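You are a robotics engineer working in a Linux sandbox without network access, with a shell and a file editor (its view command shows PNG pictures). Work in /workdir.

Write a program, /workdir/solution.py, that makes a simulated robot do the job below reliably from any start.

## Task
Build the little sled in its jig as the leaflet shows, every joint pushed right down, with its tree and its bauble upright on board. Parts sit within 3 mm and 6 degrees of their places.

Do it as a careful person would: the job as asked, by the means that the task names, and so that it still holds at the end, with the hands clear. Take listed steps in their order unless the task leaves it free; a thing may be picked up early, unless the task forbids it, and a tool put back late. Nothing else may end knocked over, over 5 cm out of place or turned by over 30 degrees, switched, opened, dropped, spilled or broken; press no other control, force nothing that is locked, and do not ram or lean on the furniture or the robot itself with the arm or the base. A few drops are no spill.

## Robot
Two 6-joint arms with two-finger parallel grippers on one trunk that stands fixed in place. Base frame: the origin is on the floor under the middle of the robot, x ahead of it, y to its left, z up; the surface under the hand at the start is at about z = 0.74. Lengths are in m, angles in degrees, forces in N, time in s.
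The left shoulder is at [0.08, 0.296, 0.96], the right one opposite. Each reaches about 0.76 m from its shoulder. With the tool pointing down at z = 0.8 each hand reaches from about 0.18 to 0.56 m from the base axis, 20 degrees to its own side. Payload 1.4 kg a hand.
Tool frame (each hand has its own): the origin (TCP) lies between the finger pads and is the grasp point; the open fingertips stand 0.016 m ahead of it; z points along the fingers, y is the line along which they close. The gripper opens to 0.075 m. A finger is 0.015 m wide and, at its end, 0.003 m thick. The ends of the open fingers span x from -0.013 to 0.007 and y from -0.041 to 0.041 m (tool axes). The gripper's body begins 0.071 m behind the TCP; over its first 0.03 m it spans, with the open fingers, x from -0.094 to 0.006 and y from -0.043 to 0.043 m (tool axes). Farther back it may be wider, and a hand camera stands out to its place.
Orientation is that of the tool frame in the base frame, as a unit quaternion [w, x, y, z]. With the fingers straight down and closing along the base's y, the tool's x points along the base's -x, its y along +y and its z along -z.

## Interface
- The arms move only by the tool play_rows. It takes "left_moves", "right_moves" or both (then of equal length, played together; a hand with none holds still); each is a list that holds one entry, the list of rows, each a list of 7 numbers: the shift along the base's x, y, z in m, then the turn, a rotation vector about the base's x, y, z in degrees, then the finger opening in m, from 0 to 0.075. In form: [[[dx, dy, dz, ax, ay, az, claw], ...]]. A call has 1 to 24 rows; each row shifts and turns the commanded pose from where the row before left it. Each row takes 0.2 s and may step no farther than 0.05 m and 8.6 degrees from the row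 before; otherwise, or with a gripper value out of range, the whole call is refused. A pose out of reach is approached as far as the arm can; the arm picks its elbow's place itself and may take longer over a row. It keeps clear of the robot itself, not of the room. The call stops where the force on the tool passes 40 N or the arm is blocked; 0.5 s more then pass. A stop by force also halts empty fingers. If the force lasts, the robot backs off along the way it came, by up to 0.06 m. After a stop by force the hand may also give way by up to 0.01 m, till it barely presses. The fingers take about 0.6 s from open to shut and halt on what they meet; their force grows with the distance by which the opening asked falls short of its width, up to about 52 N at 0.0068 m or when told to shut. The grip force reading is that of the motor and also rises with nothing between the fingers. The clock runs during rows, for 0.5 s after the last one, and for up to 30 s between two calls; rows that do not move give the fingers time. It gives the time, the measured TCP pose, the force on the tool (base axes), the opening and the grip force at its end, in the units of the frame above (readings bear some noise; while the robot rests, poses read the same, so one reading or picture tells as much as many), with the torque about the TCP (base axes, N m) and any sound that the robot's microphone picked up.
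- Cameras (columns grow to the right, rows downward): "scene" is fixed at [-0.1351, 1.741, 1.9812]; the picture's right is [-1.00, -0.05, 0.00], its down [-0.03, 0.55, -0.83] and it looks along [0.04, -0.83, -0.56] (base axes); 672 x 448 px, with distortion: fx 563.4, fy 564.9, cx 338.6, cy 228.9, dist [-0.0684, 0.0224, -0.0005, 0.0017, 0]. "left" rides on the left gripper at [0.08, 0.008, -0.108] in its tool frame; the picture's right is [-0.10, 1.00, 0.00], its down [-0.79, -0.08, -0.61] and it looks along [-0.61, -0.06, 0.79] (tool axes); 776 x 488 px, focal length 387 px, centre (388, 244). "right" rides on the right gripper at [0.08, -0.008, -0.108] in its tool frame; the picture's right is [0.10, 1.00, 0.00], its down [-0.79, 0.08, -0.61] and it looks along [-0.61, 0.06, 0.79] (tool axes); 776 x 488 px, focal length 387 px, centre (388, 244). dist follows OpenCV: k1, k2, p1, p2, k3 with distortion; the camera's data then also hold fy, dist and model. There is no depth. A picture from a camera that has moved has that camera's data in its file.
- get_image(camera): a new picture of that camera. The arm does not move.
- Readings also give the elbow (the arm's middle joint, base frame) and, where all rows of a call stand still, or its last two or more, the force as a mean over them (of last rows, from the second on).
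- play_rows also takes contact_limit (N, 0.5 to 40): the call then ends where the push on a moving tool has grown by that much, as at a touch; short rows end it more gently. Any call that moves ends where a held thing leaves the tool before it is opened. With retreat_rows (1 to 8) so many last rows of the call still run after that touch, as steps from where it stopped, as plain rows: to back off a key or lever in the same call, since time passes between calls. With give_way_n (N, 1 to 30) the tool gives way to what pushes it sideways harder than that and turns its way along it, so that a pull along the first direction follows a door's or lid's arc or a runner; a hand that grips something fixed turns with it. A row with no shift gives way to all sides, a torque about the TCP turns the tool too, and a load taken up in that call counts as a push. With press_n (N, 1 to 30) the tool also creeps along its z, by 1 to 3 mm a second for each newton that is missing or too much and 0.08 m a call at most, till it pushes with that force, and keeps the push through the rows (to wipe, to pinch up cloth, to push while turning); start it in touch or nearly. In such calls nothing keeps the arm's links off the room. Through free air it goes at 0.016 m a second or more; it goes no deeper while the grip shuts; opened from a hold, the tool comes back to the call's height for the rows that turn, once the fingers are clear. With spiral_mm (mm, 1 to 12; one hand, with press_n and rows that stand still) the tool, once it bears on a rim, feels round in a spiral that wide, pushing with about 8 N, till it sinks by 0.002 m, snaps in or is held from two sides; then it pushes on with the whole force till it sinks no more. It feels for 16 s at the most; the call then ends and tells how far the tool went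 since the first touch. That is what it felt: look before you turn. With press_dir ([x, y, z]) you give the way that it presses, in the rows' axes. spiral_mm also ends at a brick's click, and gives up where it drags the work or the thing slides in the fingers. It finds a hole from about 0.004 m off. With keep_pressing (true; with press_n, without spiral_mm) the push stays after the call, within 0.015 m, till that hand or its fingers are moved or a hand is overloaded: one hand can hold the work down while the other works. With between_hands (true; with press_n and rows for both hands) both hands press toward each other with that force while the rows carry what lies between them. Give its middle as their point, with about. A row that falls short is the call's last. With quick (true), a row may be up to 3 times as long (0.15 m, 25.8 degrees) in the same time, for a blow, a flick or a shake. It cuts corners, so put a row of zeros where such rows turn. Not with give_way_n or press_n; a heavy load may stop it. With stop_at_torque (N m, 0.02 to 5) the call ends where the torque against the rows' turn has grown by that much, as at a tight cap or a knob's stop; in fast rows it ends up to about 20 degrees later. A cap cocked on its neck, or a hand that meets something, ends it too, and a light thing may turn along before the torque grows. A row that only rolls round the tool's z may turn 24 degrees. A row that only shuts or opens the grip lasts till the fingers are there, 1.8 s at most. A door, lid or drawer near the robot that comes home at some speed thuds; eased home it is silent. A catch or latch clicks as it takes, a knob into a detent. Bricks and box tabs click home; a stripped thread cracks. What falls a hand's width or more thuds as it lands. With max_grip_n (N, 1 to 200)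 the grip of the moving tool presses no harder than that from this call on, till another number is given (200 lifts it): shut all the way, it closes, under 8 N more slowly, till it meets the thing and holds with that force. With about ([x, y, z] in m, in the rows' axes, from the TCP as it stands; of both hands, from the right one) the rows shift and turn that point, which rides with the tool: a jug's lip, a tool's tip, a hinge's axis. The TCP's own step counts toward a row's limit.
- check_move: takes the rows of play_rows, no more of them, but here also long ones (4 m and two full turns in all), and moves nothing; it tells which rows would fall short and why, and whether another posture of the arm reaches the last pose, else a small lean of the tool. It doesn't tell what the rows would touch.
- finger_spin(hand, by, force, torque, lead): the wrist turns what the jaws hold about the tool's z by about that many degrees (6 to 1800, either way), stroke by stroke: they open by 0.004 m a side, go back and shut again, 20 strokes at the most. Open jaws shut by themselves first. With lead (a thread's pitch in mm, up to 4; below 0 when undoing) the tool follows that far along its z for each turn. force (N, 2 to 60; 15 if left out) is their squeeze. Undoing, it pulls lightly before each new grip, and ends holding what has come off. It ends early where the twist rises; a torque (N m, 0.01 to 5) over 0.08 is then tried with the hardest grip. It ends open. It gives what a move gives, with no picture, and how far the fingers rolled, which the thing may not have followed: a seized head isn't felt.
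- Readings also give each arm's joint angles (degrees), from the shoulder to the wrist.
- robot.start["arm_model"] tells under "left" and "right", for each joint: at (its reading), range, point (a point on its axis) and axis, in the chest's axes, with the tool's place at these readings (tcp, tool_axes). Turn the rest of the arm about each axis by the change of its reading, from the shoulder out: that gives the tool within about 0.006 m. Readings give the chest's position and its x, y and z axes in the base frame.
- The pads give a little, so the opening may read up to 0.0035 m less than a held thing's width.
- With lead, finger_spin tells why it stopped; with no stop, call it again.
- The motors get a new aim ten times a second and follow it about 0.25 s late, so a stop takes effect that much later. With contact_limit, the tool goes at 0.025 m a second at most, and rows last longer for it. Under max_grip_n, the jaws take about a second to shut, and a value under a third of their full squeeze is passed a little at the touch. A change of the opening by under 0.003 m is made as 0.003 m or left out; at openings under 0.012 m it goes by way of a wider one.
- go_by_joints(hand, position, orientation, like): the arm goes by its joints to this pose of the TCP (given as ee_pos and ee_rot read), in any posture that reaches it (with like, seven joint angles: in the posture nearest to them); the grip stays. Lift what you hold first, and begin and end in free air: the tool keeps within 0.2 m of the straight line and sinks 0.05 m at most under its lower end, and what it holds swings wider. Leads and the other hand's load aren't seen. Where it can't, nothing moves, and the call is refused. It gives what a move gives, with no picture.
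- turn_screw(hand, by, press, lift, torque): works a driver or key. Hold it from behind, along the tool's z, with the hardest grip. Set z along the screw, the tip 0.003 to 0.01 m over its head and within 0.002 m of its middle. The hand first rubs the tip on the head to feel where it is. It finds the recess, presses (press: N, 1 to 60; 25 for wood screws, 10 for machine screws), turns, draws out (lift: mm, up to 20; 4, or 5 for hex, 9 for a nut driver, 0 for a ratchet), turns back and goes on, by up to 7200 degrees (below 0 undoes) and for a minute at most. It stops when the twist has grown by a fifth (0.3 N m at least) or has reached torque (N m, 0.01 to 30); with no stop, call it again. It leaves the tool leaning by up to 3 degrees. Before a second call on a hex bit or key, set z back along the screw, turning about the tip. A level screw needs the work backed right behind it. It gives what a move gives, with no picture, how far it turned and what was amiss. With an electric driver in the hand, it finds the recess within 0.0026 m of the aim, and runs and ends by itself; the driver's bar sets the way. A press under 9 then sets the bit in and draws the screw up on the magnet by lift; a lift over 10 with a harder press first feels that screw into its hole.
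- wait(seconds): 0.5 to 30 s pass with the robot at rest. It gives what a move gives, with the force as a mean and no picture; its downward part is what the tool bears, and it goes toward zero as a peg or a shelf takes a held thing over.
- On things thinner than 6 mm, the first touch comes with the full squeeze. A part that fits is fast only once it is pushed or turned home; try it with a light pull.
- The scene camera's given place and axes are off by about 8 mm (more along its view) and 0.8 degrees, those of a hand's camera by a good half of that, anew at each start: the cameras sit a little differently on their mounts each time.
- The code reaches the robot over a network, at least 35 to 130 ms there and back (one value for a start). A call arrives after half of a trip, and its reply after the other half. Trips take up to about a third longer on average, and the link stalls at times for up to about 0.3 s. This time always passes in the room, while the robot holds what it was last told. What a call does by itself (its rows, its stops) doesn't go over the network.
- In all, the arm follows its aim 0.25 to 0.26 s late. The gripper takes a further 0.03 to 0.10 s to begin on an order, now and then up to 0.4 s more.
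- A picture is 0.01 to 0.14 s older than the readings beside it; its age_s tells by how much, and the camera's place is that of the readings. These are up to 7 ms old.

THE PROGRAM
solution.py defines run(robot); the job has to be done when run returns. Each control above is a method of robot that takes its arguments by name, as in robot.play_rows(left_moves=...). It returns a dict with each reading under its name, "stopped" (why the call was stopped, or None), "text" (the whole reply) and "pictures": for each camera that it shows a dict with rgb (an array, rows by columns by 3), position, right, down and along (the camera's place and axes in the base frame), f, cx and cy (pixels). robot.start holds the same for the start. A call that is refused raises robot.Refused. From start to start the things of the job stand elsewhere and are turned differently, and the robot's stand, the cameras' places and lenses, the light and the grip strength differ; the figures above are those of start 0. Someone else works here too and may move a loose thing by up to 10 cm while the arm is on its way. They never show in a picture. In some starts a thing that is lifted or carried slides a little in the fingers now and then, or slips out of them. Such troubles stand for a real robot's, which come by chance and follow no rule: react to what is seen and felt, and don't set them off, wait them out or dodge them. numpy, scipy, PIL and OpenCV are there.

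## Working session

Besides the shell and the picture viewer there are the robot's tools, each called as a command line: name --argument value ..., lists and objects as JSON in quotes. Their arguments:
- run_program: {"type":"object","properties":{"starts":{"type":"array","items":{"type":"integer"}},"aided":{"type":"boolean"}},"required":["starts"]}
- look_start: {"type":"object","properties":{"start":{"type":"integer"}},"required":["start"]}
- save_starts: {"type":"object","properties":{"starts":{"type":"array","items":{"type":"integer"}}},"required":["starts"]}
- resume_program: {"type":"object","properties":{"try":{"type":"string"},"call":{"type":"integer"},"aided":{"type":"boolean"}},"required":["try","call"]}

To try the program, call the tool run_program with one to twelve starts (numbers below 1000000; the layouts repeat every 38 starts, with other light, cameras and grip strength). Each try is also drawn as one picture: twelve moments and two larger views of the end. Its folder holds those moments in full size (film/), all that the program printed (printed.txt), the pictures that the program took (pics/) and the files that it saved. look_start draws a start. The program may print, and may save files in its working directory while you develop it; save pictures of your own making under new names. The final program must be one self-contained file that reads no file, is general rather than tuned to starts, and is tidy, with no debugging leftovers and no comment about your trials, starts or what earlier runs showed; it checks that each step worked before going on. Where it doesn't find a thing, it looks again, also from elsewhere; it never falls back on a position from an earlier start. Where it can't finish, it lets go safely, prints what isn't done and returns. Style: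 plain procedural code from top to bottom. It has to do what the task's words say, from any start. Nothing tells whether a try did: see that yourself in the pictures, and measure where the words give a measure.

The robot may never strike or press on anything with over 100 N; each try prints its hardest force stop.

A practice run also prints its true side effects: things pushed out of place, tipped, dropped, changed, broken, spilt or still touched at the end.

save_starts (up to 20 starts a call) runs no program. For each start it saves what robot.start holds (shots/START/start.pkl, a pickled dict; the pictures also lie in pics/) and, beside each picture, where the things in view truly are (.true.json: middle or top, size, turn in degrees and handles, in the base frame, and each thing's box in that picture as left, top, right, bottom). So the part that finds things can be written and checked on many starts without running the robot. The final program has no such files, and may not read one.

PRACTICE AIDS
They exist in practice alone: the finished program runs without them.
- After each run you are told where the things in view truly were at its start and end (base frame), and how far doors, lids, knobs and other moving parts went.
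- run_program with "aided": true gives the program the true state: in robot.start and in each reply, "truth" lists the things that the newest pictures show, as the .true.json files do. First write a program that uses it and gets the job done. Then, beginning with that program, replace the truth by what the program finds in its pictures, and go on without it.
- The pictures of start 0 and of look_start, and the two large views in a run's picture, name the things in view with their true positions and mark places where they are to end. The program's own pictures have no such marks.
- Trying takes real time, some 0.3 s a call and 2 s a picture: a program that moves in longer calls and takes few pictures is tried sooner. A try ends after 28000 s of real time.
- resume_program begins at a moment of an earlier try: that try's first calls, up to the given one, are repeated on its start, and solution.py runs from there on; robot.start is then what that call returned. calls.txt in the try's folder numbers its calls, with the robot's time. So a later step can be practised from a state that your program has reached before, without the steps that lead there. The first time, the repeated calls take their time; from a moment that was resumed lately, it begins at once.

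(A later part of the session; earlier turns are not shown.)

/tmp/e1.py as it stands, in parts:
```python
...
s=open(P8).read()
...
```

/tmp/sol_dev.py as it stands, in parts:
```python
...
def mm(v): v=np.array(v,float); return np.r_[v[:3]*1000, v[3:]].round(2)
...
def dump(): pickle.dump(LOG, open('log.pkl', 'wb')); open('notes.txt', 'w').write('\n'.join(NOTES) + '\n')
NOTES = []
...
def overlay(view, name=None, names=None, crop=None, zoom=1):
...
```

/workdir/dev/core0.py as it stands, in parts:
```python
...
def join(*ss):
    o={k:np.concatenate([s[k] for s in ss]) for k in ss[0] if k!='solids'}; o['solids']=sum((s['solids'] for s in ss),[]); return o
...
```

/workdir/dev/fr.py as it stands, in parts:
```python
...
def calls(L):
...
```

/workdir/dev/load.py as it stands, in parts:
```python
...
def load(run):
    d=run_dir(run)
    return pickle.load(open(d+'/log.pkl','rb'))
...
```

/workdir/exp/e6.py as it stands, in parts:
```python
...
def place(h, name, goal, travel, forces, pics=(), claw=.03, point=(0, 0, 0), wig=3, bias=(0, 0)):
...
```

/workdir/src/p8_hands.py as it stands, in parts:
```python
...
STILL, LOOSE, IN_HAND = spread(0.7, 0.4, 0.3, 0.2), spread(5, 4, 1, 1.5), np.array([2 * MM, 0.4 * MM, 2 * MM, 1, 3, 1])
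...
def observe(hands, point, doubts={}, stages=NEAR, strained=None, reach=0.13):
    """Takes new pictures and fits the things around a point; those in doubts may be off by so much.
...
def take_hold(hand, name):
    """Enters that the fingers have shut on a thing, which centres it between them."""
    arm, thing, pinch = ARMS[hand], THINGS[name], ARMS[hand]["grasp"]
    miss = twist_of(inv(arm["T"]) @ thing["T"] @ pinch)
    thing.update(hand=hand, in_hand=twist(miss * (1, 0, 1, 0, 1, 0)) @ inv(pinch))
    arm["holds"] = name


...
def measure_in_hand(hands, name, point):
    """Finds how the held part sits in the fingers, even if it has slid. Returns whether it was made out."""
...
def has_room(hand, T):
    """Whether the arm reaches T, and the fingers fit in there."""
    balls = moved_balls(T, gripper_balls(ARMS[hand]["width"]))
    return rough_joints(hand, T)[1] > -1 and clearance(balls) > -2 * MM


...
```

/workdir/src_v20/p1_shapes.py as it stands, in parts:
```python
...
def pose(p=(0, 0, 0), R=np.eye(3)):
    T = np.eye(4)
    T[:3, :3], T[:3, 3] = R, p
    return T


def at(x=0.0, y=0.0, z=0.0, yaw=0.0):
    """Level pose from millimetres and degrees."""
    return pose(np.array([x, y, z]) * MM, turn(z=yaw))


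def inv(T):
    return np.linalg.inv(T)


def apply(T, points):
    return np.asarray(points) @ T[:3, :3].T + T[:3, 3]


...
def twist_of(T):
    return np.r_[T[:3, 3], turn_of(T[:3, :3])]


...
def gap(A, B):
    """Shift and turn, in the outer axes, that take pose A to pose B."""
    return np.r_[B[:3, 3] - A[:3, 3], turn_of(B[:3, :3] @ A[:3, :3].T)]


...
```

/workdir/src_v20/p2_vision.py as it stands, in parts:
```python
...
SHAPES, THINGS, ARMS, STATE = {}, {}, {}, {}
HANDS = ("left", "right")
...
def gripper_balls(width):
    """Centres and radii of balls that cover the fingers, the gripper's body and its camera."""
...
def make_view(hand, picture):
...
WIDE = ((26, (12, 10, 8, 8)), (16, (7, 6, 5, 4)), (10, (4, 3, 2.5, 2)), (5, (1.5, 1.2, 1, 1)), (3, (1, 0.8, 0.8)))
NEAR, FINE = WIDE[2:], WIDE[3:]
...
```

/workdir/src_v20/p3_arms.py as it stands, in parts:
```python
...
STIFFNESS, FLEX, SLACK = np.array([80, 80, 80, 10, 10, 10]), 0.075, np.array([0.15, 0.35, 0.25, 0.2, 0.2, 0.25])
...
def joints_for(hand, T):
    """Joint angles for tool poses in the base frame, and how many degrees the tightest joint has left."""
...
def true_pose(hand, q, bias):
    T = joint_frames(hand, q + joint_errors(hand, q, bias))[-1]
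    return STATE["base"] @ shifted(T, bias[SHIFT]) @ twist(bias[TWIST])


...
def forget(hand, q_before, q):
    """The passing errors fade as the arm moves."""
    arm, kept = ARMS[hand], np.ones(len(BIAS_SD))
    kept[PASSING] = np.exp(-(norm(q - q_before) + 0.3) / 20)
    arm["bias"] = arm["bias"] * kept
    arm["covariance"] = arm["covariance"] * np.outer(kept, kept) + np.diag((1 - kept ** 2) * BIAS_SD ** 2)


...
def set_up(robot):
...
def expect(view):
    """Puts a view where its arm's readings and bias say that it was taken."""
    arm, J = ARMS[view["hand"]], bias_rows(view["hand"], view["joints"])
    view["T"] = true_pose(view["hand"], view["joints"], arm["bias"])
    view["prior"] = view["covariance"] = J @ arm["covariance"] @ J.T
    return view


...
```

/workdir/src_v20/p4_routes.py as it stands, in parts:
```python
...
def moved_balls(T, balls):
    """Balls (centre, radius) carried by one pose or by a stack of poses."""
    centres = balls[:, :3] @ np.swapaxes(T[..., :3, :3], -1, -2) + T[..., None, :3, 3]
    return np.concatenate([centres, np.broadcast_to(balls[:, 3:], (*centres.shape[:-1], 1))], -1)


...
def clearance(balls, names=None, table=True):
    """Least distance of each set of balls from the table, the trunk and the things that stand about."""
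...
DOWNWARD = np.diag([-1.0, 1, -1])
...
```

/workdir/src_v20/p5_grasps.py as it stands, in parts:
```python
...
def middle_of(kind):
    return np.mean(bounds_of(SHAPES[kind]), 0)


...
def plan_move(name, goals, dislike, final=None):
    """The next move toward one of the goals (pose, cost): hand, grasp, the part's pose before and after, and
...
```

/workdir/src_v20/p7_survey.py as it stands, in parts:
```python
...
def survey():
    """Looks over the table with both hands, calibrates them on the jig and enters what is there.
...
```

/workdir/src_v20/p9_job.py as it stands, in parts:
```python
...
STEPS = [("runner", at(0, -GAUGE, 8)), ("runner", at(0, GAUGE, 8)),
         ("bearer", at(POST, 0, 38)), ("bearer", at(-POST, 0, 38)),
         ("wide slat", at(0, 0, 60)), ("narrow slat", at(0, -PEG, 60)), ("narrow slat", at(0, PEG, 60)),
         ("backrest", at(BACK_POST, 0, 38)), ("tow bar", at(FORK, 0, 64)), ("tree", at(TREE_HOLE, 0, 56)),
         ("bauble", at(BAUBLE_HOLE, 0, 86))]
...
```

```bash
cd /workdir && python3 - <<'E'
import json,glob,numpy as np,cv2
A=sorted(glob.glob('runs/086_start2009/pics/*.json')); B=sorted(f for f in glob.glob('runs/087_start2009/pics/*.json') if 'true' not in f)
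print(open(A[5]).read()[:700])
for a,b in list(zip(A,B))[:22]:
    x,y=json.load(open(a)),json.load(open(b)); x=x.get('camera',x); y=y.get('camera',y)
    d=abs(cv2.imread(a[:-4]+'png').astype(int)-cv2.imread(b[:-4]+'png')).mean() if a.split('_')[-1]==b.split('_')[-1] else -1
    try: print(a.split('/')[-1],b.split('/')[-1],np.round((np.array(x['position'])-y['position'])*1000,1),round(d,2))
    except Exception as e: print(a,e,x); break
E
paste <(head -52 runs/086_start2009/calls.txt) <(head -52 runs/087_start2009/calls.txt) | tail -24; sed -n 130,179p src/p7*.py
```

```text
{"position": [0.2432, 0.4048, 1.0963], "right": [0.3522, 0.9359, -0.0124], "down": [0.7878, -0.2893, 0.5436], "along": [0.5052, -0.2011, -0.8393], "f": 386.8, "cx": 388.0, "cy": 244.0, "age_s": 0.034}
000_left.json 000_left.json [0. 0. 0.] 0.0
000_right.json 000_right.json [0. 0. 0.] 0.0
000_scene.json 000_scene.json [0. 0. 0.] 0.0
001_left.json 001_left.json [0. 0. 0.] 0.0
002_right.json 002_right.json [0. 0. 0.] 0.01
010_left.json 010_left.json [ 0.6 -0.9 -0.5] 6.75
012_left.json 012_left.json [ 0.1 -0.3  0.6] 6.76
014_left.json 014_left.json [0.  0.2 0.9] 5.63
017_left.json 017_left.json [ 0.8  0.8 -0.4] 7.73
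019_left.json 019_left.json [-0.6 -0.4  0.7] 5.14
021_left.json 021_left.json [-1.1 -0.9 -0.5] 5.3
025_right.json 025_right.json [-0.6  0.4  0.3] 3.36
027_right.json 027_right.json [ 0.2 -1.1 -0.3] 7.23
030_right.json 030_right.json [ 0.6 -0.1  1.5] 5.0
032_right.json 032_right.json [-1.3  0.1 -0.5] 4.32
034_right.json 034_right.json [-0.3  0.9  1.8] 4.87
037_right.json 037_right.json [0.6 0.3 0.4] 6.32
042_left.json 042_left.json [ 0.5  0.5 -0.2] 5.77
044_left.json 044_left.json [-0.8 -0.3  0.1] 3.64
048_left.json 049_left.json [-1.1  0.3 -0.3] 12.01
057_left.json 060_left.json [ 0.9 -0.8  1.2] 5.47
058_right.json 061_right.json [ 69.6  20.8 -33.3] 43.93
29 36.3 s get_image	29 36.3 s get_image
30 37.9 s play_rows	30 37.9 s play_rows
31 38.0 s get_image	31 38.0 s get_image
32 41.3 s play_rows	32 41.3 s play_rows
33 72.3 s play_rows	33 72.3 s play_rows
34 74.8 s play_rows	34 74.8 s play_rows
35 74.9 s get_image	35 74.9 s get_image
36 76.5 s play_rows	36 76.5 s play_rows
37 76.6 s get_image	37 76.6 s get_image
38 78.0 s play_rows	38 78.0 s play_rows
39 79.0 s play_rows	39 79.0 s play_rows
40 79.1 s get_image	40 80.1 s play_rows
41 81.6 s play_rows	41 80.2 s get_image
42 82.7 s play_rows	42 81.4 s play_rows
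43 84.1 s play_rows	43 82.5 s play_rows
44 87.2 s play_rows	44 83.5 s play_rows
45 92.7 s play_rows	45 85.8 s play_rows
46 93.6 s play_rows	46 86.8 s play_rows
47 93.7 s get_image	47 88.3 s play_rows
48 93.9 s get_image	48 91.4 s play_rows
49 100.6 s play_rows	49 94.9 s play_rows
50 102.7 s play_rows	50 95.1 s get_image
51 102.9 s get_image	51 95.3 s get_image
52 103.1 s get_image	52 97.0 s play_rows


def survey():
    """Looks over the table with both hands, calibrates them on the jig and enters what is there.
    Returns whether the jig was found."""
    views = [look(hand) for hand in HANDS]
    for hand in HANDS:
        play(hand, [], claw=CLAW_ROOM, rest=1)
        swing_through(hand, [posture_for(hand, parking_pose(hand))])
    for farther in (False, True):
        for hand in HANDS:
            views += tour(hand, farther)
            fit_camera_mount(hand, [view for view in views if view["hand"] == hand][::2])
        sightings = [(view, grip_by_jig(expect(view))) for view in views]
        sightings = [(view, T) for view, T in sightings if T is not None]
        note("sightings", [view["hand"][0] for view, _ in sightings])
        if len(sightings) > (not farther):
            calibrate(sightings)
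            learn_from(views, ["jig"])
            take_stock(views)
            STATE.update(views=views, covered=covered_ground(views))
            return True
    return False


def things_room(points, names):
    points = points + UP * 3 * MM
    return np.min([distance_to(THINGS[name]["shape"], THINGS[name]["T"], points, 0.15) for name in names], 0)


def covered_ground(views):
    """The points of the table's plane that neither look bare nor lie at a known thing, as a search tree."""
    points = table_grid(0.01, (0.15, -0.8), (0.8, 0.7))
    return cKDTree(points[(bare_share(views, points) < 0.5) & (things_room(points, THINGS) > 0.012)])


def table_room(points, names):
    """How far points of the table are from the named things, from unknown ones and from its edges."""
    return np.minimum(things_room(points, names), STATE["covered"].query(points, 3)[0][:, 2])


def free_spots(others, radius):
    """A few places on the table, well apart and if possible with so much room: for both hands and for each."""
    spots, chosen = table_grid(0.01, (0.24, -0.6), (0.62, 0.5)), []
    room = table_room(spots, others)
    for y in (0, 0.3, -0.3) * 2:
        free = (room > 0.4 * radius) & (cdist(spots, [UP, *chosen]).min(1) > 0.08)
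        worth = np.minimum(room / radius, 1) - 3 * norm(spots - apply(STATE["base"], (0.33 + 0.3 * abs(y), y, TABLE)))
        chosen += [spots[free][worth[free].argmax()]] if free.any() else []
    return chosen
```

```bash
cd /workdir && cat > dev/replay.py <<'E'
exec(open('/workdir/dev/load.py').read())
import os,json
class Replay:
    Refused=Exception
    def __init__(s,L,pics):
        s.calls=[e for e in L if 'kw' in e]; s.n=0
        s.pics=[f for f in sorted(glob.glob(pics+'/pics/*.png')) if not os.path.basename(f).startswith('000')]
        s.start=dict(L[0]['r'],pictures={h:s.pic(pics+'/pics/000_%s.png'%h) for h in ('left','right','scene')})
    def pic(s,f): return dict(json.load(open(f[:-3]+'json')),rgb=cv2.imread(f)[...,::-1].copy())
    def __getattr__(s,name):
        def g(**kw):
            while s.calls[s.n]['call']!=name: s.n+=1
            r=dict(s.calls[s.n]['r']); s.n+=1
            if name=='get_image': r['pictures']={kw['camera']:s.pic(s.pics.pop(0))}
            return r
        return g
E
cat > /tmp/t.py <<'E'
exec(open('/workdir/dev/replay.py').read()); L=load((87,2009))
R=Replay(L,'/workdir/runs/086_start2009'); set_up(R); survey(); print('\n'.join(NOTES))
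for n in THINGS: print(n, mm(twist_of(THINGS[n]['T'])))
pickle.dump((ARMS,{n:{k:v for k,v in t.items() if k!='shape'} for n,t in THINGS.items()},STATE['base']),open('/tmp/s2009.pkl','wb'))
E
time python3 /tmp/t.py
```

```text
32 sightings ['l', 'r', 'l', 'l', 'l', 'l', 'r', 'r', 'r', 'r', 'r']
32 guess leaflet 1.99
32 guess rack 1.54
32 guess ornament rack 1.52
32 guess wide slat 1.33
32 guess narrow slat 1 1.35
32 guess narrow slat 2 1.19
32 guess slat rest 1.97
32 guess runner 1 1.31
32 guess runner 2 1.31
32 guess backrest 1.66
32 guess bearer 1 1.13
32 guess bearer 2 1.04
32 guess tow bar 1.55
32 guess bauble 1.87
32 guess tree 1.58
jig [-0. -0.  0.  0.  0. -0.]
leaflet [185.9  112.14   0.17  -0.63   0.01  -0.66]
rack [ -9.68 210.41   0.44   0.14   0.05   0.79]
ornament rack [  52.49 -199.88   -0.36    0.12   -0.33    0.08]
wide slat [-113.56 -168.15   13.26   -0.32   -0.05   10.01]
narrow slat 1 [-123.61 -108.88   13.07   -0.55   -0.     10.  ]
narrow slat 2 [-103.28 -226.98   12.93   -0.29    0.      9.9 ]
slat rest [-113.6  -168.17    0.72    0.15   -0.49    9.55]
runner 1 [ -5.52 125.99   3.84   0.08   0.01   0.71]
runner 2 [ -6.41 170.98   3.87   0.15   0.02   0.66]
backrest [ 54.86 253.63   3.85  -0.08   0.01   0.87]
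bearer 1 [-172.11   58.4     0.42    0.28   -0.5     5.09]
bearer 2 [70.07 92.39  0.12 -0.3   0.49 89.74]
tow bar [ -69.77 -364.06    6.74   -0.32   -0.47  106.63]
bauble [ 154.45 -173.01   22.32    0.51    0.38  -11.78]
tree [ 173.34 -274.73   -0.56    0.16   -1.62   -6.19]
real	1m58.534s
user	2m15.904s
sys	0m0.567s
```

```bash
cd /workdir && cat src/p3*.py; sed -n '/^def visible_edges/,$p' src/p2*.py
```

```text
# ---------------------------------------------------------------- the arms
# Joints: turn, shoulder, elbow, wrist pitch, wrist side, roll. An arm's readings miss the true grip
# by a "bias" that a Kalman filter learns from the pictures: a shift of the shoulder, a twist of the
# tool, joint offsets, sag under gravity and a passing error in each joint.

SHOULDERS = {"left": np.array([0.06, 0.3, 0.96]), "right": np.array([0.06, -0.3, 0.96])}
LINKS = np.array([(0, 0, 0), (0.02, 0, 0), (0, 0, 0.264), (0.245, 0, 0.06), (0.074, 0, 0), (0, 0, 0)])
JOINT_AXES = np.eye(3)[[2, 1, 1, 1, 2, 0]]
JOINT_SIGNS = {"left": (-1, 1, 1, 1, 1, -1), "right": (1, 1, 1, 1, -1, 1)}
TOOL = pose((0.1663, 0, -0.044), turn(y=90))
LIMITS = np.array([(-140, 140), (-88, 118), (-62, 85), (-88, 88), (-88, 88), (-118, 118)])
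STIFFNESS, FLEX, SLACK = np.array([80, 80, 80, 10, 10, 10]), 0.075, np.array([0.15, 0.35, 0.25, 0.2, 0.2, 0.25])
SHIFT, TWIST, OFFSET, SAG, PASSING = slice(0, 3), slice(3, 9), slice(9, 15), slice(15, 21), slice(21, 27)
BIAS_SD = np.r_[[0.008] * 3, [0.005] * 3, [2.0] * 3, 1.5, [1.0] * 5, [0.3] * 6, [0.15] * 3, [0.3] * 3]


def joint_frames(hand, q):
    frames = [pose(SHOULDERS[hand])]
    for link, R in zip(LINKS, Rotation.from_rotvec(JOINT_AXES * q[:, None], degrees=True).as_matrix()):
        frames.append(frames[-1] @ pose(link, R))
    return np.array(frames[1:] + [frames[-1] @ TOOL])


def joints_for(hand, T):
    """Joint angles for tool poses in the base frame, and how many degrees the tightest joint has left."""
    W = T @ inv(TOOL)
    x, y, z = np.moveaxis(W[..., :3, 3] - SHOULDERS[hand], -1, 0)
    yaw = np.arctan2(y, x)
    c, s = np.cos(yaw)[..., None], np.sin(yaw)[..., None]
    ahead, aside = c * W[..., 0, :3] + s * W[..., 1, :3], c * W[..., 1, :3] - s * W[..., 0, :3]
    pitch = np.arctan2(-W[..., 2, 0], ahead[..., 0])
    out, up = np.hypot(x, y) - LINKS[1, 0] - LINKS[4, 0] * np.cos(pitch), z + LINKS[4, 0] * np.sin(pitch)
    upper, fore = norm(LINKS[2:4])
    bend = np.arccos(((out ** 2 + up ** 2 - upper ** 2 - fore ** 2) / (2 * upper * fore)).clip(-1, 1))
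    shoulder = np.arctan2(out, up) - np.arctan2(fore * np.sin(bend), upper + fore * np.cos(bend))
    elbow = bend - np.arctan2(LINKS[3, 0], LINKS[3, 2])
    q = np.degrees(np.stack([yaw, shoulder, elbow, pitch - shoulder - elbow, np.arcsin(aside[..., 0].clip(-1, 1)),
                             np.arctan2(-aside[..., 2], aside[..., 1])], -1))
    return q, np.minimum(q - LIMITS[:, 0], LIMITS[:, 1] - q).min(-1)


def joint_errors(hand, q, bias):
    frames = joint_frames(hand, q)
    masses = ((2, 1.0, frames[2, :3, 3]), (3, 0.8, frames[3, :3, 3]), (6, 0.8, apply(frames[5], (0.06, 0, 0))))
    load = [sum(mass * np.cross(p - frames[i, :3, 3], -9.8 * UP) @ frames[i, :3, :3] @ JOINT_AXES[i]
                for last, mass, p in masses if i < last) for i in range(6)]
    return bias[OFFSET] + bias[SAG] * load + bias[PASSING]


def true_pose(hand, q, bias):
    T = joint_frames(hand, q + joint_errors(hand, q, bias))[-1]
    return STATE["base"] @ shifted(T, bias[SHIFT]) @ twist(bias[TWIST])


def rough_joints(hand, T):
    """Joints and their margin for world poses of the grip, with the joint errors of the present posture."""
    arm = ARMS[hand]
    q, margin = joints_for(hand, pose(-arm["bias"][SHIFT]) @ inv(STATE["base"]) @ T @ inv(twist(arm["bias"][TWIST])))
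    q = q - joint_errors(hand, arm["joints"], arm["bias"])
    return q, np.minimum(margin, np.minimum(q - LIMITS[:, 0], LIMITS[:, 1] - q).min(-1))


def posture_for(hand, T):
    """What the joints read when the grip is at the world pose T."""
    arm, q = ARMS[hand], rough_joints(hand, T)[0]
    return q + joint_errors(hand, arm["joints"], arm["bias"]) - joint_errors(hand, q, arm["bias"])


def reading_for(hand, T):
    return joint_frames(hand, posture_for(hand, T))[-1]


def bias_rows(hand, q):
    bias = ARMS[hand]["bias"]
    back = inv(true_pose(hand, q, bias))
    return np.array([twist_of(back @ true_pose(hand, q, bias + step)) / step.max() for step in np.diag(BIAS_SD) / 20]).T


def learn(view):
    """Takes the fitted pose of a view's hand into its arm's bias."""
    hand, arm = view["hand"], ARMS[view["hand"]]
    J = bias_rows(hand, view["joints"])
    prior = J @ arm["covariance"] @ J.T
    gain = arm["covariance"] @ J.T @ inv(prior)
    for _ in range(2):
        arm["bias"] = arm["bias"] + gain @ twist_of(inv(true_pose(hand, view["joints"], arm["bias"])) @ view["T"])
    arm["covariance"] = arm["covariance"] - gain @ (prior - view["covariance"]) @ gain.T
    arm["T"] = true_pose(hand, arm["joints"], arm["bias"])


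def forget(hand, q_before, q):
    """The passing errors fade as the arm moves."""
    arm, kept = ARMS[hand], np.ones(len(BIAS_SD))
    kept[PASSING] = np.exp(-(norm(q - q_before) + 0.3) / 20)
    arm["bias"] = arm["bias"] * kept
    arm["covariance"] = arm["covariance"] * np.outer(kept, kept) + np.diag((1 - kept ** 2) * BIAS_SD ** 2)


def read_pose(hand, reply):
    q = (np.delete(reply[hand + "_joint angles"], 2) - (0, 0, 90, 0, 90, 0)) * JOINT_SIGNS[hand]
    return pose(reply[hand + "_ee_pos"], joint_frames(hand, q)[-1, :3, :3])


def take_readings(reply):
    """A loaded joint bends beyond its motor, by a share of what that motor lags behind its command."""
    for hand, arm in ARMS.items():
        read = read_pose(hand, reply)
        q = (1 + FLEX) * joints_for(hand, read)[0] - FLEX * joints_for(hand, arm["aim"])[0]
        forget(hand, arm.get("joints", q), q)
        arm.update(read=read, joints=q, T=true_pose(hand, q, arm["bias"]), width=reply[hand + "_width"],
                   squeeze=reply[hand + "_finger_force"],
                   force=STATE["base"][:3, :3] @ reply.get(hand + "_mean force", reply[hand + "_contact_force"]))


def set_up(robot):
    SHAPES.update(make_shapes())
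    STATE.update(robot=robot, base=pose(-TABLE * UP), built={})
    for hand in HANDS:
        ARMS[hand] = {"bias": np.zeros(len(BIAS_SD)), "covariance": np.diag(BIAS_SD ** 2), "claw": OPEN,
                      "aim": read_pose(hand, robot.start), "holds": None, "adrift": False}
    take_readings(robot.start)
    for hand, arm in ARMS.items():
        picture = robot.start["pictures"][hand]
        axes = Rotation.from_matrix(np.array([picture[key] for key in ("right", "down", "along")]).T).as_matrix()
        arm["camera"] = inv(arm["read"]) @ pose(picture["position"], axes)


def expect(view):
    """Puts a view where its arm's readings and bias say that it was taken."""
    arm, J = ARMS[view["hand"]], bias_rows(view["hand"], view["joints"])
    view["T"] = true_pose(view["hand"], view["joints"], arm["bias"])
    view["prior"] = view["covariance"] = J @ arm["covariance"] @ J.T
    return view


def look(hand):
    return expect(make_view(hand, STATE["robot"].get_image(camera=hand)["pictures"][hand]))


# ---------------------------------------------------------------- moving

TABLE, OPEN = 0.74, 0.075


def play(hand, aims, claw=None, rest=0, stride=0.045, swing=8.0, **options):
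    """Takes the commanded pose (base frame) through the aims. Returns why it fell short, if it did."""
    arm, rows, last = ARMS[hand], [], ARMS[hand]["aim"]
    arm["claw"] = arm["claw"] if claw is None else float(np.clip(claw, 0, OPEN))
    for aim in aims:
        step, last = gap(last, aim), aim
        count = int(max(norm(step[:3]) / stride, norm(step[3:]) / swing)) + 1
        rows += [[*step / count, arm["claw"]]] * count
    rows = np.array(rows + [[0] * 6 + [arm["claw"]]] * rest)
    for some in np.split(rows, range(24, len(rows), 24)):
        reply = STATE["robot"].play_rows(**{hand + "_moves": [some.tolist()]}, **options)
        short = re.search(r"out of reach.*row (\d+):.*short by ([\d.]+) m", reply["text"])
        if short:
            some, arm["adrift"] = some[:int(short[1])], True
            some[-1] *= max(1 - float(short[2]) / max(norm(some[-1, :3]), 1e-6), 0)
        for row in some:
            arm["aim"] = pose(arm["aim"][:3, 3] + row[:3], turn(*row[3:6]) @ arm["aim"][:3, :3])
        if reply["stopped"]:
            arm["aim"], arm["adrift"] = read_pose(hand, reply), True
        take_readings(reply)
        if reply["stopped"] or short:
            return reply["stopped"] or "out of reach"
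    return None


def glide(hand, T, **options):
    return play(hand, [reading_for(hand, T)], **options)


def resync(hand):
    """In free air the command leads each joint by no more than its friction."""
    arm = ARMS[hand]
    q = joints_for(hand, arm["read"])[0]
    arm.update(aim=joint_frames(hand, q + (joints_for(hand, arm["aim"])[0] - q).clip(-SLACK, SLACK))[-1], adrift=False)


def swing_through(hand, postures):
    """Moves the joints evenly from posture to posture, pausing at each."""
    start, aims = joints_for(hand, ARMS[hand]["aim"])[0], []
    for end in postures:
        steps = np.linspace(start, end, int(abs(end - start).max() / 5) + 2)
        aims += [joint_frames(hand, q)[-1] for q in (*steps[1:], end)]
        start = end
    stopped = play(hand, aims)
    if not stopped:
        resync(hand)
    return stopped


def nudge(hand, T):
    """Moves the command by what the grip still lacks of T, without letting it run far ahead of a hand that is
    held up. The shoulder moves in jerks, so it is left alone where the other joints can make up for it."""
    arm = ARMS[hand]
    frames, miss = joint_frames(hand, arm["joints"]), posture_for(hand, T) - arm["joints"]
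    axes = np.einsum("ijk,ik->ij", frames[:6, :3, :3], JOINT_AXES)
    J = (np.c_[np.radians(np.cross(axes, frames[6, :3, 3] - frames[:6, :3, 3])), axes] / spread(0.3, 0.5, 0.8)).T
    step = np.linalg.lstsq(J * (1, 0, 1, 1, 1, 1), J @ miss, rcond=None)[0]
    step = miss if norm(J @ (step - miss)) > 1.2 else 0.85 * step
    lead = joints_for(hand, arm["aim"])[0] - arm["joints"]
    lead *= min(0.014 / max(norm(gap(frames[-1], arm["aim"])[:3]), 1e-6), 1)
    return play(hand, [joint_frames(hand, arm["joints"] + lead + step)[-1]], rest=1, stride=0.015)


def wander(hand, T):
    """By how much the grip's height strays from move to move at T: the straighter the arm, the more."""
    return MM / np.sin(np.radians(np.clip(rough_joints(hand, T)[0][2] + 76, 18, 90)))


def miss_of(hand, T):
    """How far the grip is from T; its height and its turn count less."""
    return norm(gap(ARMS[hand]["T"], T) * (1, 1, 0.6 * MM / wander(hand, T), 0.5 * MM, 0.5 * MM, 0.5 * MM))


def settle(hand, T, within=0.8 * MM, floor=-np.inf):
    """Glides to T and works off what the joints' friction leaves, more easily content with each try.
    It gives up once the grip has dipped under the floor's height."""
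    for i in range(7):
        if miss_of(hand, T) < within * (1 + 0.2 * i) or i and ARMS[hand]["T"][2, 3] < floor:
            break
        chance = 2 * (wander(hand, T) - MM)
        stopped = nudge(hand, shifted(T, 0.6 * UP * np.clip(ARMS[hand]["T"][2, 3] - T[2, 3], -chance, chance)))
        if stopped:
            return stopped
    return None


def loaded_aim(hand, T, force, point):
    """The command under which the arm, held at T, bears on a point with a force (both in the world frame)."""
    bias, q = ARMS[hand]["bias"], posture_for(hand, T)
    frames = STATE["base"] @ pose(bias[SHIFT]) @ joint_frames(hand, q + joint_errors(hand, q, bias))[:6]
    torque = (np.cross(point - frames[:, :3, 3], force) * np.einsum("ijk,ik->ij", frames[:, :3, :3], JOINT_AXES)).sum(1)
    return joint_frames(hand, q + np.degrees(torque / STIFFNESS) * (1 + FLEX))[-1]


def relax(hand):
    """Takes the load off an arm that bears on something."""
    arm = ARMS[hand]
    play(hand, [arm["read"]], stride=0.012, rest=3)
    for _ in range(4):
        if arm["adrift"] and norm(arm["force"]) > 6:
            eased = loaded_aim(hand, arm["T"], 0.7 * arm["force"], arm["T"][:3, 3])
            play(hand, [eased @ inv(arm["read"]) @ arm["aim"]], stride=0.012, rest=3)
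def visible_edges(view, shape, T, blockers=(), masked=True):
    """The edge points in view of a shape at T (camera frame): points, picture normals, brighter side."""
    P, R = apply(T, shape["point"]), T[:3, :3]
    a, b, along = shape["a"] @ R.T, shape["b"] @ R.T, shape["along"] @ R.T
    sees_a, sees_b = (a * P).sum(1) < 0, (b * P).sum(1) < 0
    keep = np.choose(shape["kind"], [sees_a | sees_b, sees_a & sees_b, sees_a ^ sees_b])
    both, tone = sees_a & sees_b, TONE[shape["finish"]]
    rise = np.where(both, tone[:, 1] - tone[:, 0], 0.47 - np.where(sees_a, tone[:, 0], tone[:, 1]))
    toward = np.where(both[:, None], b - a, a + b) * (np.sign(rise) * (abs(rise) > 0.15))[:, None]
    P, along, toward = P[keep], along[keep], toward[keep]
    if "ball" in shape:
        P, along, toward = ball_outline(shape["ball"], T[:3, 3])
    k = np.flatnonzero(P[:, 2] > 0.03)
    uv, size = pixels(view, P[k]), np.array(view["free"].shape[::-1])
    k = k[((uv > 3) & (uv < size - 4)).all(1)]
    if masked:
        uv = pixels(view, P[k]).round().astype(int)
        k = k[view["free"][uv[:, 1], uv[:, 0]]]
    for other, T_other in [(shape, T), *blockers]:
        k = k[~hidden_by(other, T_other, P[k])] if len(k) else k
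    k = k[norm(np.cross(unit(P[k]), along[k])) > 0.25]
    P, uv = P[k], pixels(view, P[k])
    normal = unit(pixels(view, P + along[k] * MM) - uv)[:, ::-1] * (-1, 1)
    return P, normal, np.sign(((pixels(view, P + toward[k] * MM) - uv) * normal).sum(1))


def edge_peaks(picture, uv, normal, brighter, reach, keep=5):
    """Offsets (px) and strengths (0 to 1) of the strongest edges along each normal."""
    s, profile = np.arange(-reach - 1, reach + 1.1, 0.5), 0
    for aside in (-1.5, 0, 1.5):
        q = (uv[:, None] + aside * normal[:, None, ::-1] * (1, -1) + s[:, None] * normal[:, None]).astype(np.float32)
        colours = cv2.remap(picture, q[..., 0], q[..., 1], cv2.INTER_LINEAR, borderMode=cv2.BORDER_REPLICATE)
        profile = profile + colours / 3
    step = profile[:, 2:] - profile[:, :-2]
    slope = norm(step)
    before, here, after = slope[:, :-2], slope[:, 1:-1], slope[:, 2:]
    strength = ((here >= after) & (here > before)) * np.clip((here - 0.008) / 0.03, 0, 1)
    strength *= np.where(step[:, 1:-1, 0] * brighter[:, None] < 0, 0.15, 1)
    offset = s[2:-2] + 0.25 * ((before - after) / np.minimum(before - 2 * here + after, -1e-9)).clip(-1, 1)
    best = np.argsort(-strength * (1 + here), 1)[:, :keep]
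    return np.take_along_axis(offset, best, 1), np.take_along_axis(strength, best, 1)


def pixel_rows(view, P, normal, frame):
    """How far each edge point moves along its normal per twist (m, degrees) of a frame (camera axes)."""
    g = np.c_[normal, -(normal * P[:, :2]).sum(1) / P[:, 2]] * (view["f"] / P[:, 2:])
    return np.c_[g @ frame[:3, :3], np.radians(np.cross(P - frame[:3, 3], g) @ frame[:3, :3])]


def solve_edges(rows, offset, strength, prior, so_far, widths):
    """The twists that draw the edge points onto the peaks: step, inlier weights, information."""
    step = np.zeros(len(prior))
    for width in widths:
        pull = strength * np.exp(-0.5 * ((offset - (rows @ step)[:, None]) / width) ** 2)
        total = pull.sum(1)
        target, weight = (pull * offset).sum(1) / (total + 1e-12), total / (total + 0.15)
        weighted = rows.T * (weight / (8 * width ** 2))
        information = weighted @ rows
        step = np.linalg.solve(information + prior, weighted @ target - prior @ so_far)
    return step, np.minimum(total * 1.5, 1), information


WIDE = ((26, (12, 10, 8, 8)), (16, (7, 6, 5, 4)), (10, (4, 3, 2.5, 2)), (5, (1.5, 1.2, 1, 1)), (3, (1, 0.8, 0.8)))
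NEAR, FINE = WIDE[2:], WIDE[3:]


def fit_camera_mount(hand, views):
    """Places the camera on its gripper from the outline of the fingers."""
    arm, so_far, prior = ARMS[hand], np.zeros(6), np.diag(spread(4, 0.4) ** -2)
    for reach, widths in WIDE[:1] + WIDE:
        rows, peaks, T = [], [], inv(arm["camera"])
        for view in views:
            P, normal, brighter = visible_edges(view, finger_shape(view["width"]), T, masked=False)
            rows.append(-pixel_rows(view, P, normal, np.eye(4)))
            peaks.append(edge_peaks(view["smooth"], pixels(view, P), normal, brighter, reach))
        step, inlier, _ = solve_edges(np.vstack(rows), *np.concatenate(peaks, 1), prior, so_far, widths)
        arm["camera"], so_far = arm["camera"] @ twist(step), so_far + step
    for view in views:
        mask_fingers(view)
    return inlier.mean()


def edges_in_sight(view, name, places, grips):
    """The edge points of a thing that neither other things nor the other gripper hide."""
    to_camera, other = inv(camera_of(view)), other_than(view["hand"])
    scene = {n: (THINGS[n]["shape"], to_camera @ T) for n, T in places.items()}
    P, normal, brighter = visible_edges(view, *scene[name], [scene[n] for n in scene if n != name])
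    k = ~behind_gripper(other, to_camera @ grips.get(other, view["other"]), P)
    return P[k], normal[k], brighter[k]


def fit(views, names, stages=NEAR):
    """Moves the views and the named things, within their uncertainties, till the edges match the
    pictures. Returns for each thing the share of its edge points that match, and their number."""
    column = [slice(6 * i, 6 * i + 6) for i in range(len(views) + len(names))]
    of_thing, of_hand = dict(zip(names, column[len(views):])), {v["hand"]: c for v, c in zip(views, column)}
    prior = block_diag(*[inv(view["prior"]) for view in views], *[np.diag(THINGS[name]["sd"] ** -2) for name in names])
    so_far, result = np.zeros(len(prior)), {name: (0.0, 0) for name in names}
    for reach, widths in stages:
        rows, peaks, owners = [], [], []
        grips = {view["hand"]: view["T"] for view in views if view["joints"] is ARMS[view["hand"]]["joints"]}
        places = {name: grips.get(t["hand"], ARMS[t["hand"]]["T"]) @ t["in_hand"] if t["hand"] else t["T"]
                  for name, t in THINGS.items()}
        for (view, of_view), name in product(zip(views, column), names):
            P, normal, brighter = edges_in_sight(view, name, places, grips if view["hand"] in grips else {})
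            if len(P) < 5:
                continue
            holder, to_camera, J = THINGS[name]["hand"], inv(camera_of(view)), np.zeros((len(P), len(prior)))
            frame = places[name] @ inv(THINGS[name]["in_hand"]) if holder else pose(places[name][:3, 3])
            J[:, of_thing[name]] = pixel_rows(view, P, normal, to_camera @ frame)
            if holder in of_hand:
                J[:, of_hand[holder]] = J[:, of_thing[name]]
            J[:, of_view] -= pixel_rows(view, P, normal, to_camera @ view["T"])
            rows.append(J)
            picture = view["plain" if name == "tree" else "smooth"]
            peaks.append(edge_peaks(picture, pixels(view, P), normal, brighter, reach))
            owners += [name] * len(P)
        if not rows:
            return result
        step, inlier, information = solve_edges(np.vstack(rows), *np.concatenate(peaks, 1), prior, so_far, widths)
        so_far += step
        for view, of_view in zip(views, column):
            view["T"] = view["T"] @ twist(step[of_view])
        for name in names:
            thing, move = THINGS[name], twist(step[of_thing[name]])
            if thing["hand"]:
                thing["in_hand"] = move @ thing["in_hand"]
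            else:
                thing["T"] = pose(thing["T"][:3, 3]) @ move @ pose(R=thing["T"][:3, :3])
    covariance = inv(information + prior)
    for view, of_view in zip(views, column):
        view["covariance"] = covariance[of_view, of_view]
    for name in names:
        mine = inlier[np.array(owners) == name]
        result[name] = (mine.mean() if len(mine) else 0.0, len(mine))
    return result


def behind_gripper(hand, T, points):
    """Which points (camera frame) the gripper at T hides."""
    balls = gripper_balls(ARMS[hand]["width"])
    centres, distance = apply(T, balls[:, :3]), norm(points)[:, None]
    along = np.clip(unit(points) @ centres.T, 0, distance)
    miss = (centres ** 2).sum(1) - 2 * along * (unit(points) @ centres.T) + along ** 2
    return (miss < (balls[:, 3] + 1.2 * MM) ** 2).any(1)
```

```bash
cd /workdir && cat > /tmp/t2.py <<'E'
exec(open('/workdir/dev/replay.py').read()); L=load((87,2009))
D='/workdir/runs/086_start2009'
R=Replay(L,D); set_up(R); nominal={h:ARMS[h]['camera'].copy() for h in HANDS}
A,T,B=pickle.load(open('/tmp/s2009.pkl','rb')); ARMS.update(A); STATE['base']=B
for n,t in T.items(): THINGS[n]={**t,'shape':SHAPES[t['kind']]}
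PIC={}
def goto(n,width=None):
    f=glob.glob(D+'/pics/%03d_*.png'%n)[0]; h=f.split('_')[-1][:-4]; p=R.pic(f); arm=ARMS[h]
    axes = Rotation.from_matrix(np.array([p[key] for key in ("right", "down", "along")]).T).as_matrix()
    read=pose(p['position'],axes)@inv(nominal[h]); q=joints_for(h,read)[0]
    forget(h,arm['joints'],q); arm.update(read=read,aim=read,joints=q,T=true_pose(h,q,arm['bias']),width=width or arm['width']); PIC[h]=p
look=lambda h: expect(make_view(h,PIC[h]))
name='runner 1'; place=STEPS[0][1]
move=plan_move(name,[(place,0)],0,True); print(move['cost'],mm(twist_of(move['to']@move['grasp']@pose(R=DOWNWARD))))
ARMS['left'].update(grasp=move['grasp'],pinch=move['width'])
for n,doubt,st in ((42,LOOSE,WIDE),(44,LOOSE/2,WIDE[1:]),(48,LOOSE/3,NEAR)):
    goto(n,0.020); print(observe(['left'],THINGS[name]['T'][:3,3],{name:doubt},st), mm(gap(THINGS[name]['T']@move['grasp'],ARMS['left']['T'])))
take_hold('left',name); goto(57,0.0076); goto(58)
print(measure_in_hand(HANDS,name,apply(place,middle_of('runner')))); print(NOTES[-1])
G=at(-2.5)@place@inv(THINGS[name]['in_hand']); print(mm(twist_of(G@pose(R=DOWNWARD))),has_room('left',G))
b=moved_balls(G,gripper_balls(0.0076))
for n in THINGS:
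    if n!=name: print(n, round(float(clearance(b,[n],False))*1000,1), mm(twist_of(THINGS[n]['T'])))
cv2.imwrite('/tmp/v.jpg',np.hstack([overlay(v) for v in STATE['latest']]))
E
python3 /tmp/t2.py
```

```text
0.7231446060743285 [ 51.98 -40.    47.98   0.    -5.     0.  ]
{'jig': np.float64(0.9933269860535185), 'rack': np.float64(0.8807813404646923), 'runner 1': np.float64(0.7834936049412273), 'runner 2': np.float64(0.8379415748403193), 'backrest': np.float64(0.9562645112889351), 'bearer 2': np.float64(0.6568117374946549)} [ 1.07  0.1  44.68  0.02 -0.24 -0.28]
{'jig': np.float64(0.9931223968418122), 'rack': np.float64(0.8974937524293038), 'runner 1': np.float64(0.7379631509041225), 'runner 2': np.float64(0.8252160822351684), 'backrest': np.float64(0.9312266133178675), 'bearer 2': np.float64(0.6378181785663591)} [ 0.8  -0.17 21.53 -0.04  0.03  0.05]
{'jig': np.float64(0.9926289926289926), 'rack': np.float64(0.8902815876391216), 'runner 1': np.float64(0.7341363213021718), 'runner 2': np.float64(0.8708963525312841), 'backrest': np.float64(0.9461787038355205), 'bearer 2': np.float64(0.6145821714110679)} [ 0.4  -0.25 -0.43 -0.09  0.07  0.02]
True
0 held runner 1 0.92 [-0.4 0.1 -0.4 -0.3 -0.3 -0.0]
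[ 49.54 -40.05  47.13  -0.28  -4.63  -0.04] True
jig 14.6 [ 0. -0.  0.  0. -0. -0.]
leaflet 39.0 [185.9  112.14   0.17  -0.63   0.01  -0.66]
rack 39.0 [-10.09 210.74   0.34   0.13   0.03   0.98]
ornament rack 39.0 [  51.91 -199.92   -0.3     0.14   -0.32    0.08]
wide slat 39.0 [-113.64 -167.92   13.3    -0.31   -0.02    9.9 ]
narrow slat 1 39.0 [-123.58 -108.8    12.96   -0.5    -0.06    9.98]
narrow slat 2 39.0 [-103.28 -226.98   12.93   -0.29    0.      9.9 ]
slat rest 39.0 [-113.27 -168.52    0.81    0.15   -0.39    9.56]
runner 2 39.0 [ -6.87 170.96   3.86   0.08  -0.06   0.83]
backrest 39.0 [ 54.26 253.98   3.91  -0.04   0.06   1.04]
bearer 1 39.0 [-172.11   58.4     0.42    0.28   -0.5     5.09]
bearer 2 39.0 [69.84 92.81  0.14 -0.22  0.28 89.68]
tow bar 39.0 [ -69.77 -364.06    6.74   -0.32   -0.47  106.63]
bauble 39.0 [ 154.45 -173.01   22.32    0.51    0.38  -11.78]
tree 39.0 [ 173.34 -274.73   -0.56    0.16   -1.62   -6.19]
```

View /tmp/v.jpg

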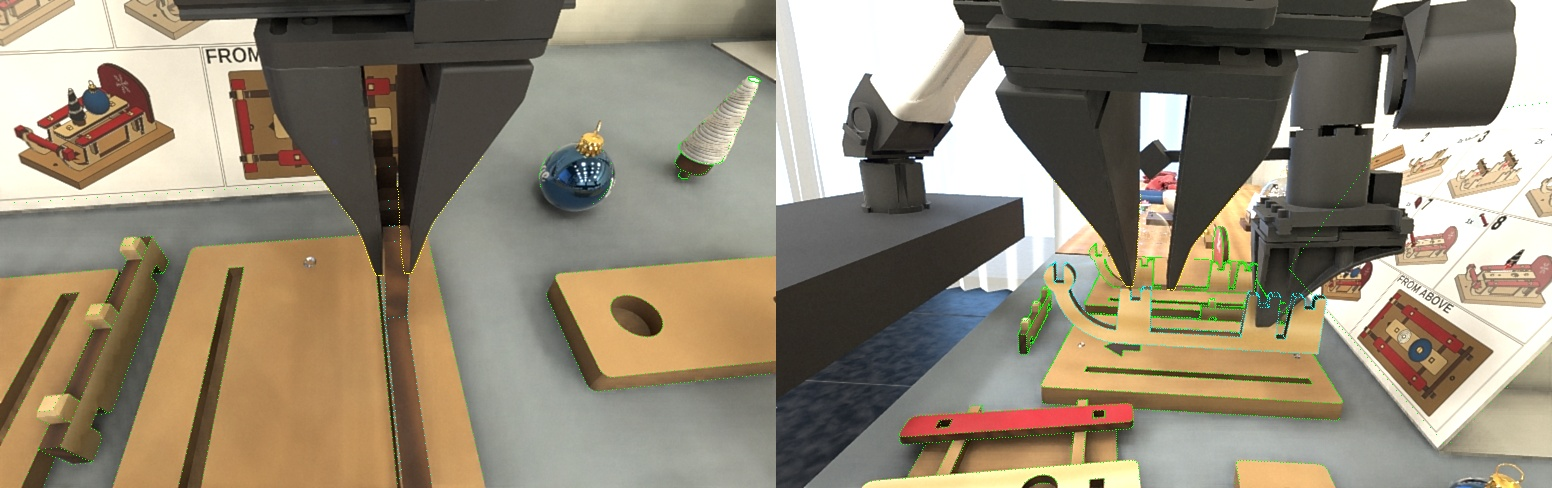

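```bash
cd /workdir && cat >> dev/replay.py <<'E'
def exact(R):
    nominal={h:ARMS[h]['camera'].copy() for h in HANDS}
    def look(h):
        p=STATE['robot'].get_image(camera=h)['pictures'][h]; arm=ARMS[h]
        axes = Rotation.from_matrix(np.array([p[key] for key in ("right", "down", "along")]).T).as_matrix()
        read=pose(p['position'],axes)@inv(nominal[h]); q=(1+FLEX)*joints_for(h,read)[0]-FLEX*joints_for(h,arm['aim'])[0]
        arm.update(read=read,joints=q,T=true_pose(h,q,arm['bias']))
        return expect(make_view(h,p))
    globals()['look']=look
E
sed -i 's/set_up(R); survey()/set_up(R); exact(R); survey()/' /tmp/t.py; python3 /tmp/t.py; sed -n '/^def viewpoints/,/^def /p;/^def travel/,$p' src/p4*.py
```

```text
32 sightings ['l', 'r', 'l', 'l', 'l', 'r', 'r', 'r', 'r', 'r']
32 guess leaflet 1.8
32 guess rack 1.54
32 guess ornament rack 1.52
32 guess wide slat 1.32
32 guess narrow slat 1 1.35
32 guess narrow slat 2 1.16
32 guess slat rest 1.98
32 guess runner 1 1.31
32 guess runner 2 1.29
32 guess backrest 1.67
32 guess bearer 1 1.13
32 guess bearer 2 1.04
32 guess tow bar 1.54
32 guess bauble 1.84
32 guess tree 1.61
jig [ 0. -0.  0.  0.  0. -0.]
leaflet [185.6  111.01  -0.16  -0.21   0.01   0.2 ]
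rack [ -9.79 210.21   0.43   0.16   0.06   0.88]
ornament rack [  52.77 -199.95   -0.44    0.09   -0.31    0.07]
wide slat [-113.72 -168.05   13.06   -0.4    -0.1    10.15]
narrow slat 1 [-123.67 -108.93   12.9    -0.44   -0.02   10.1 ]
narrow slat 2 [-103.48 -226.69   12.74   -0.59   -0.07    9.99]
slat rest [-113.79 -167.85    0.63    0.18   -0.57    9.5 ]
runner 1 [ -5.56 126.05   3.82   0.09   0.03   0.78]
runner 2 [ -6.5  170.98   3.86   0.19   0.02   0.66]
backrest [ 54.7  253.67   3.85  -0.13   0.04   0.78]
bearer 1 [-172.1    58.37    0.36    0.3    -0.53    5.14]
bearer 2 [70.08 92.4   0.08 -0.34  0.5  89.68]
tow bar [ -69.91 -363.64    6.69   -0.3    -0.46  106.66]
bauble [ 154.67 -173.06   22.33    0.63   -1.24  -11.01]
tree [ 173.12 -275.39   -0.74   -0.05   -1.63   -0.17]
def travel(hand, T, may_park=True):
    """Brings the hand to T through free air; the other hand makes room if need be."""
    arm, other = ARMS[hand], other_than(hand)
    for _ in range(3):
        if arm["adrift"]:
            resync(hand)
        way = route(hand, T, arm_balls(other))
        stopped = swing_through(hand, way) if way else "no way"
        if not stopped or arm["holds"] and not holding(hand):
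            return not stopped
        if way or not may_park: note("travel", hand, stopped)
        if arm["adrift"]:
            resync(hand)
            draw_back(hand)
        if may_park:
            may_park = False
            travel(other, parking_pose(other), False)
        elif not way:
            break
    return False


# ---------------------------------------------------------------- places to look from

DOWNWARD = np.diag([-1.0, 1, -1])


def viewpoint(hand, target, bearing, dip, distance):
    """The grip's pose from which its camera has the target in the free half of its picture."""
    sight = turn(z=bearing) @ turn(y=dip)[:, 0]
    R = turn(z=bearing) @ turn(y=dip - 71.4) @ DOWNWARD
    return pose(target - sight * distance - R @ ARMS[hand]["camera"][:3, 3], R)


def viewpoints(hand, target, bearing, dip, others):
def viewpoints(hand, target, bearing, dip, others):
    """Clear poses that show the target, nearest first to the wanted bearing and dip."""
    """Clear poses that show the target, nearest first to the wanted bearing and dip."""
    distances = {0.28: 0.83, 0.33: 0, 0.39: 1, 0.46: 2.17, 0.53: 7}
    distances = {0.28: 0.83, 0.33: 0, 0.39: 1, 0.46: 2.17, 0.53: 7}
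    wishes = [(abs(turned) / 25 + tilted / 12 + distances[away], bearing + turned, dip + tilted, away)
    wishes = [(abs(turned) / 25 + tilted / 12 + distances[away], bearing + turned, dip + tilted, away)
              for turned, tilted, away in product(range(-90, 91, 15), (0, 10, 20, 30), distances)]
              for turned, tilted, away in product(range(-90, 91, 15), (0, 10, 20, 30), distances)]
    poses = np.array([viewpoint(hand, target, *wish[1:]) for wish in sorted(wishes)])
    poses = np.array([viewpoint(hand, target, *wish[1:]) for wish in sorted(wishes)])
    postures, margins = rough_joints(hand, poses)
    postures, margins = rough_joints(hand, poses)
    for T, q in zip(poses[margins > 4], postures[margins > 4]):
    for T, q in zip(poses[margins > 4], postures[margins > 4]):
        balls = arm_balls(hand, q)
        balls = arm_balls(hand, q)
        if clearance(balls[9:]) > PATH_GAP and ball_gap(balls, others) > ARM_GAP + 0.01 \
        if clearance(balls[9:]) > PATH_GAP and ball_gap(balls, others) > ARM_GAP + 0.01 \
                and ball_gap(balls[:9], balls[15:]) > 0.01:
                and ball_gap(balls[:9], balls[15:]) > 0.01:
            yield T
            yield T
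```

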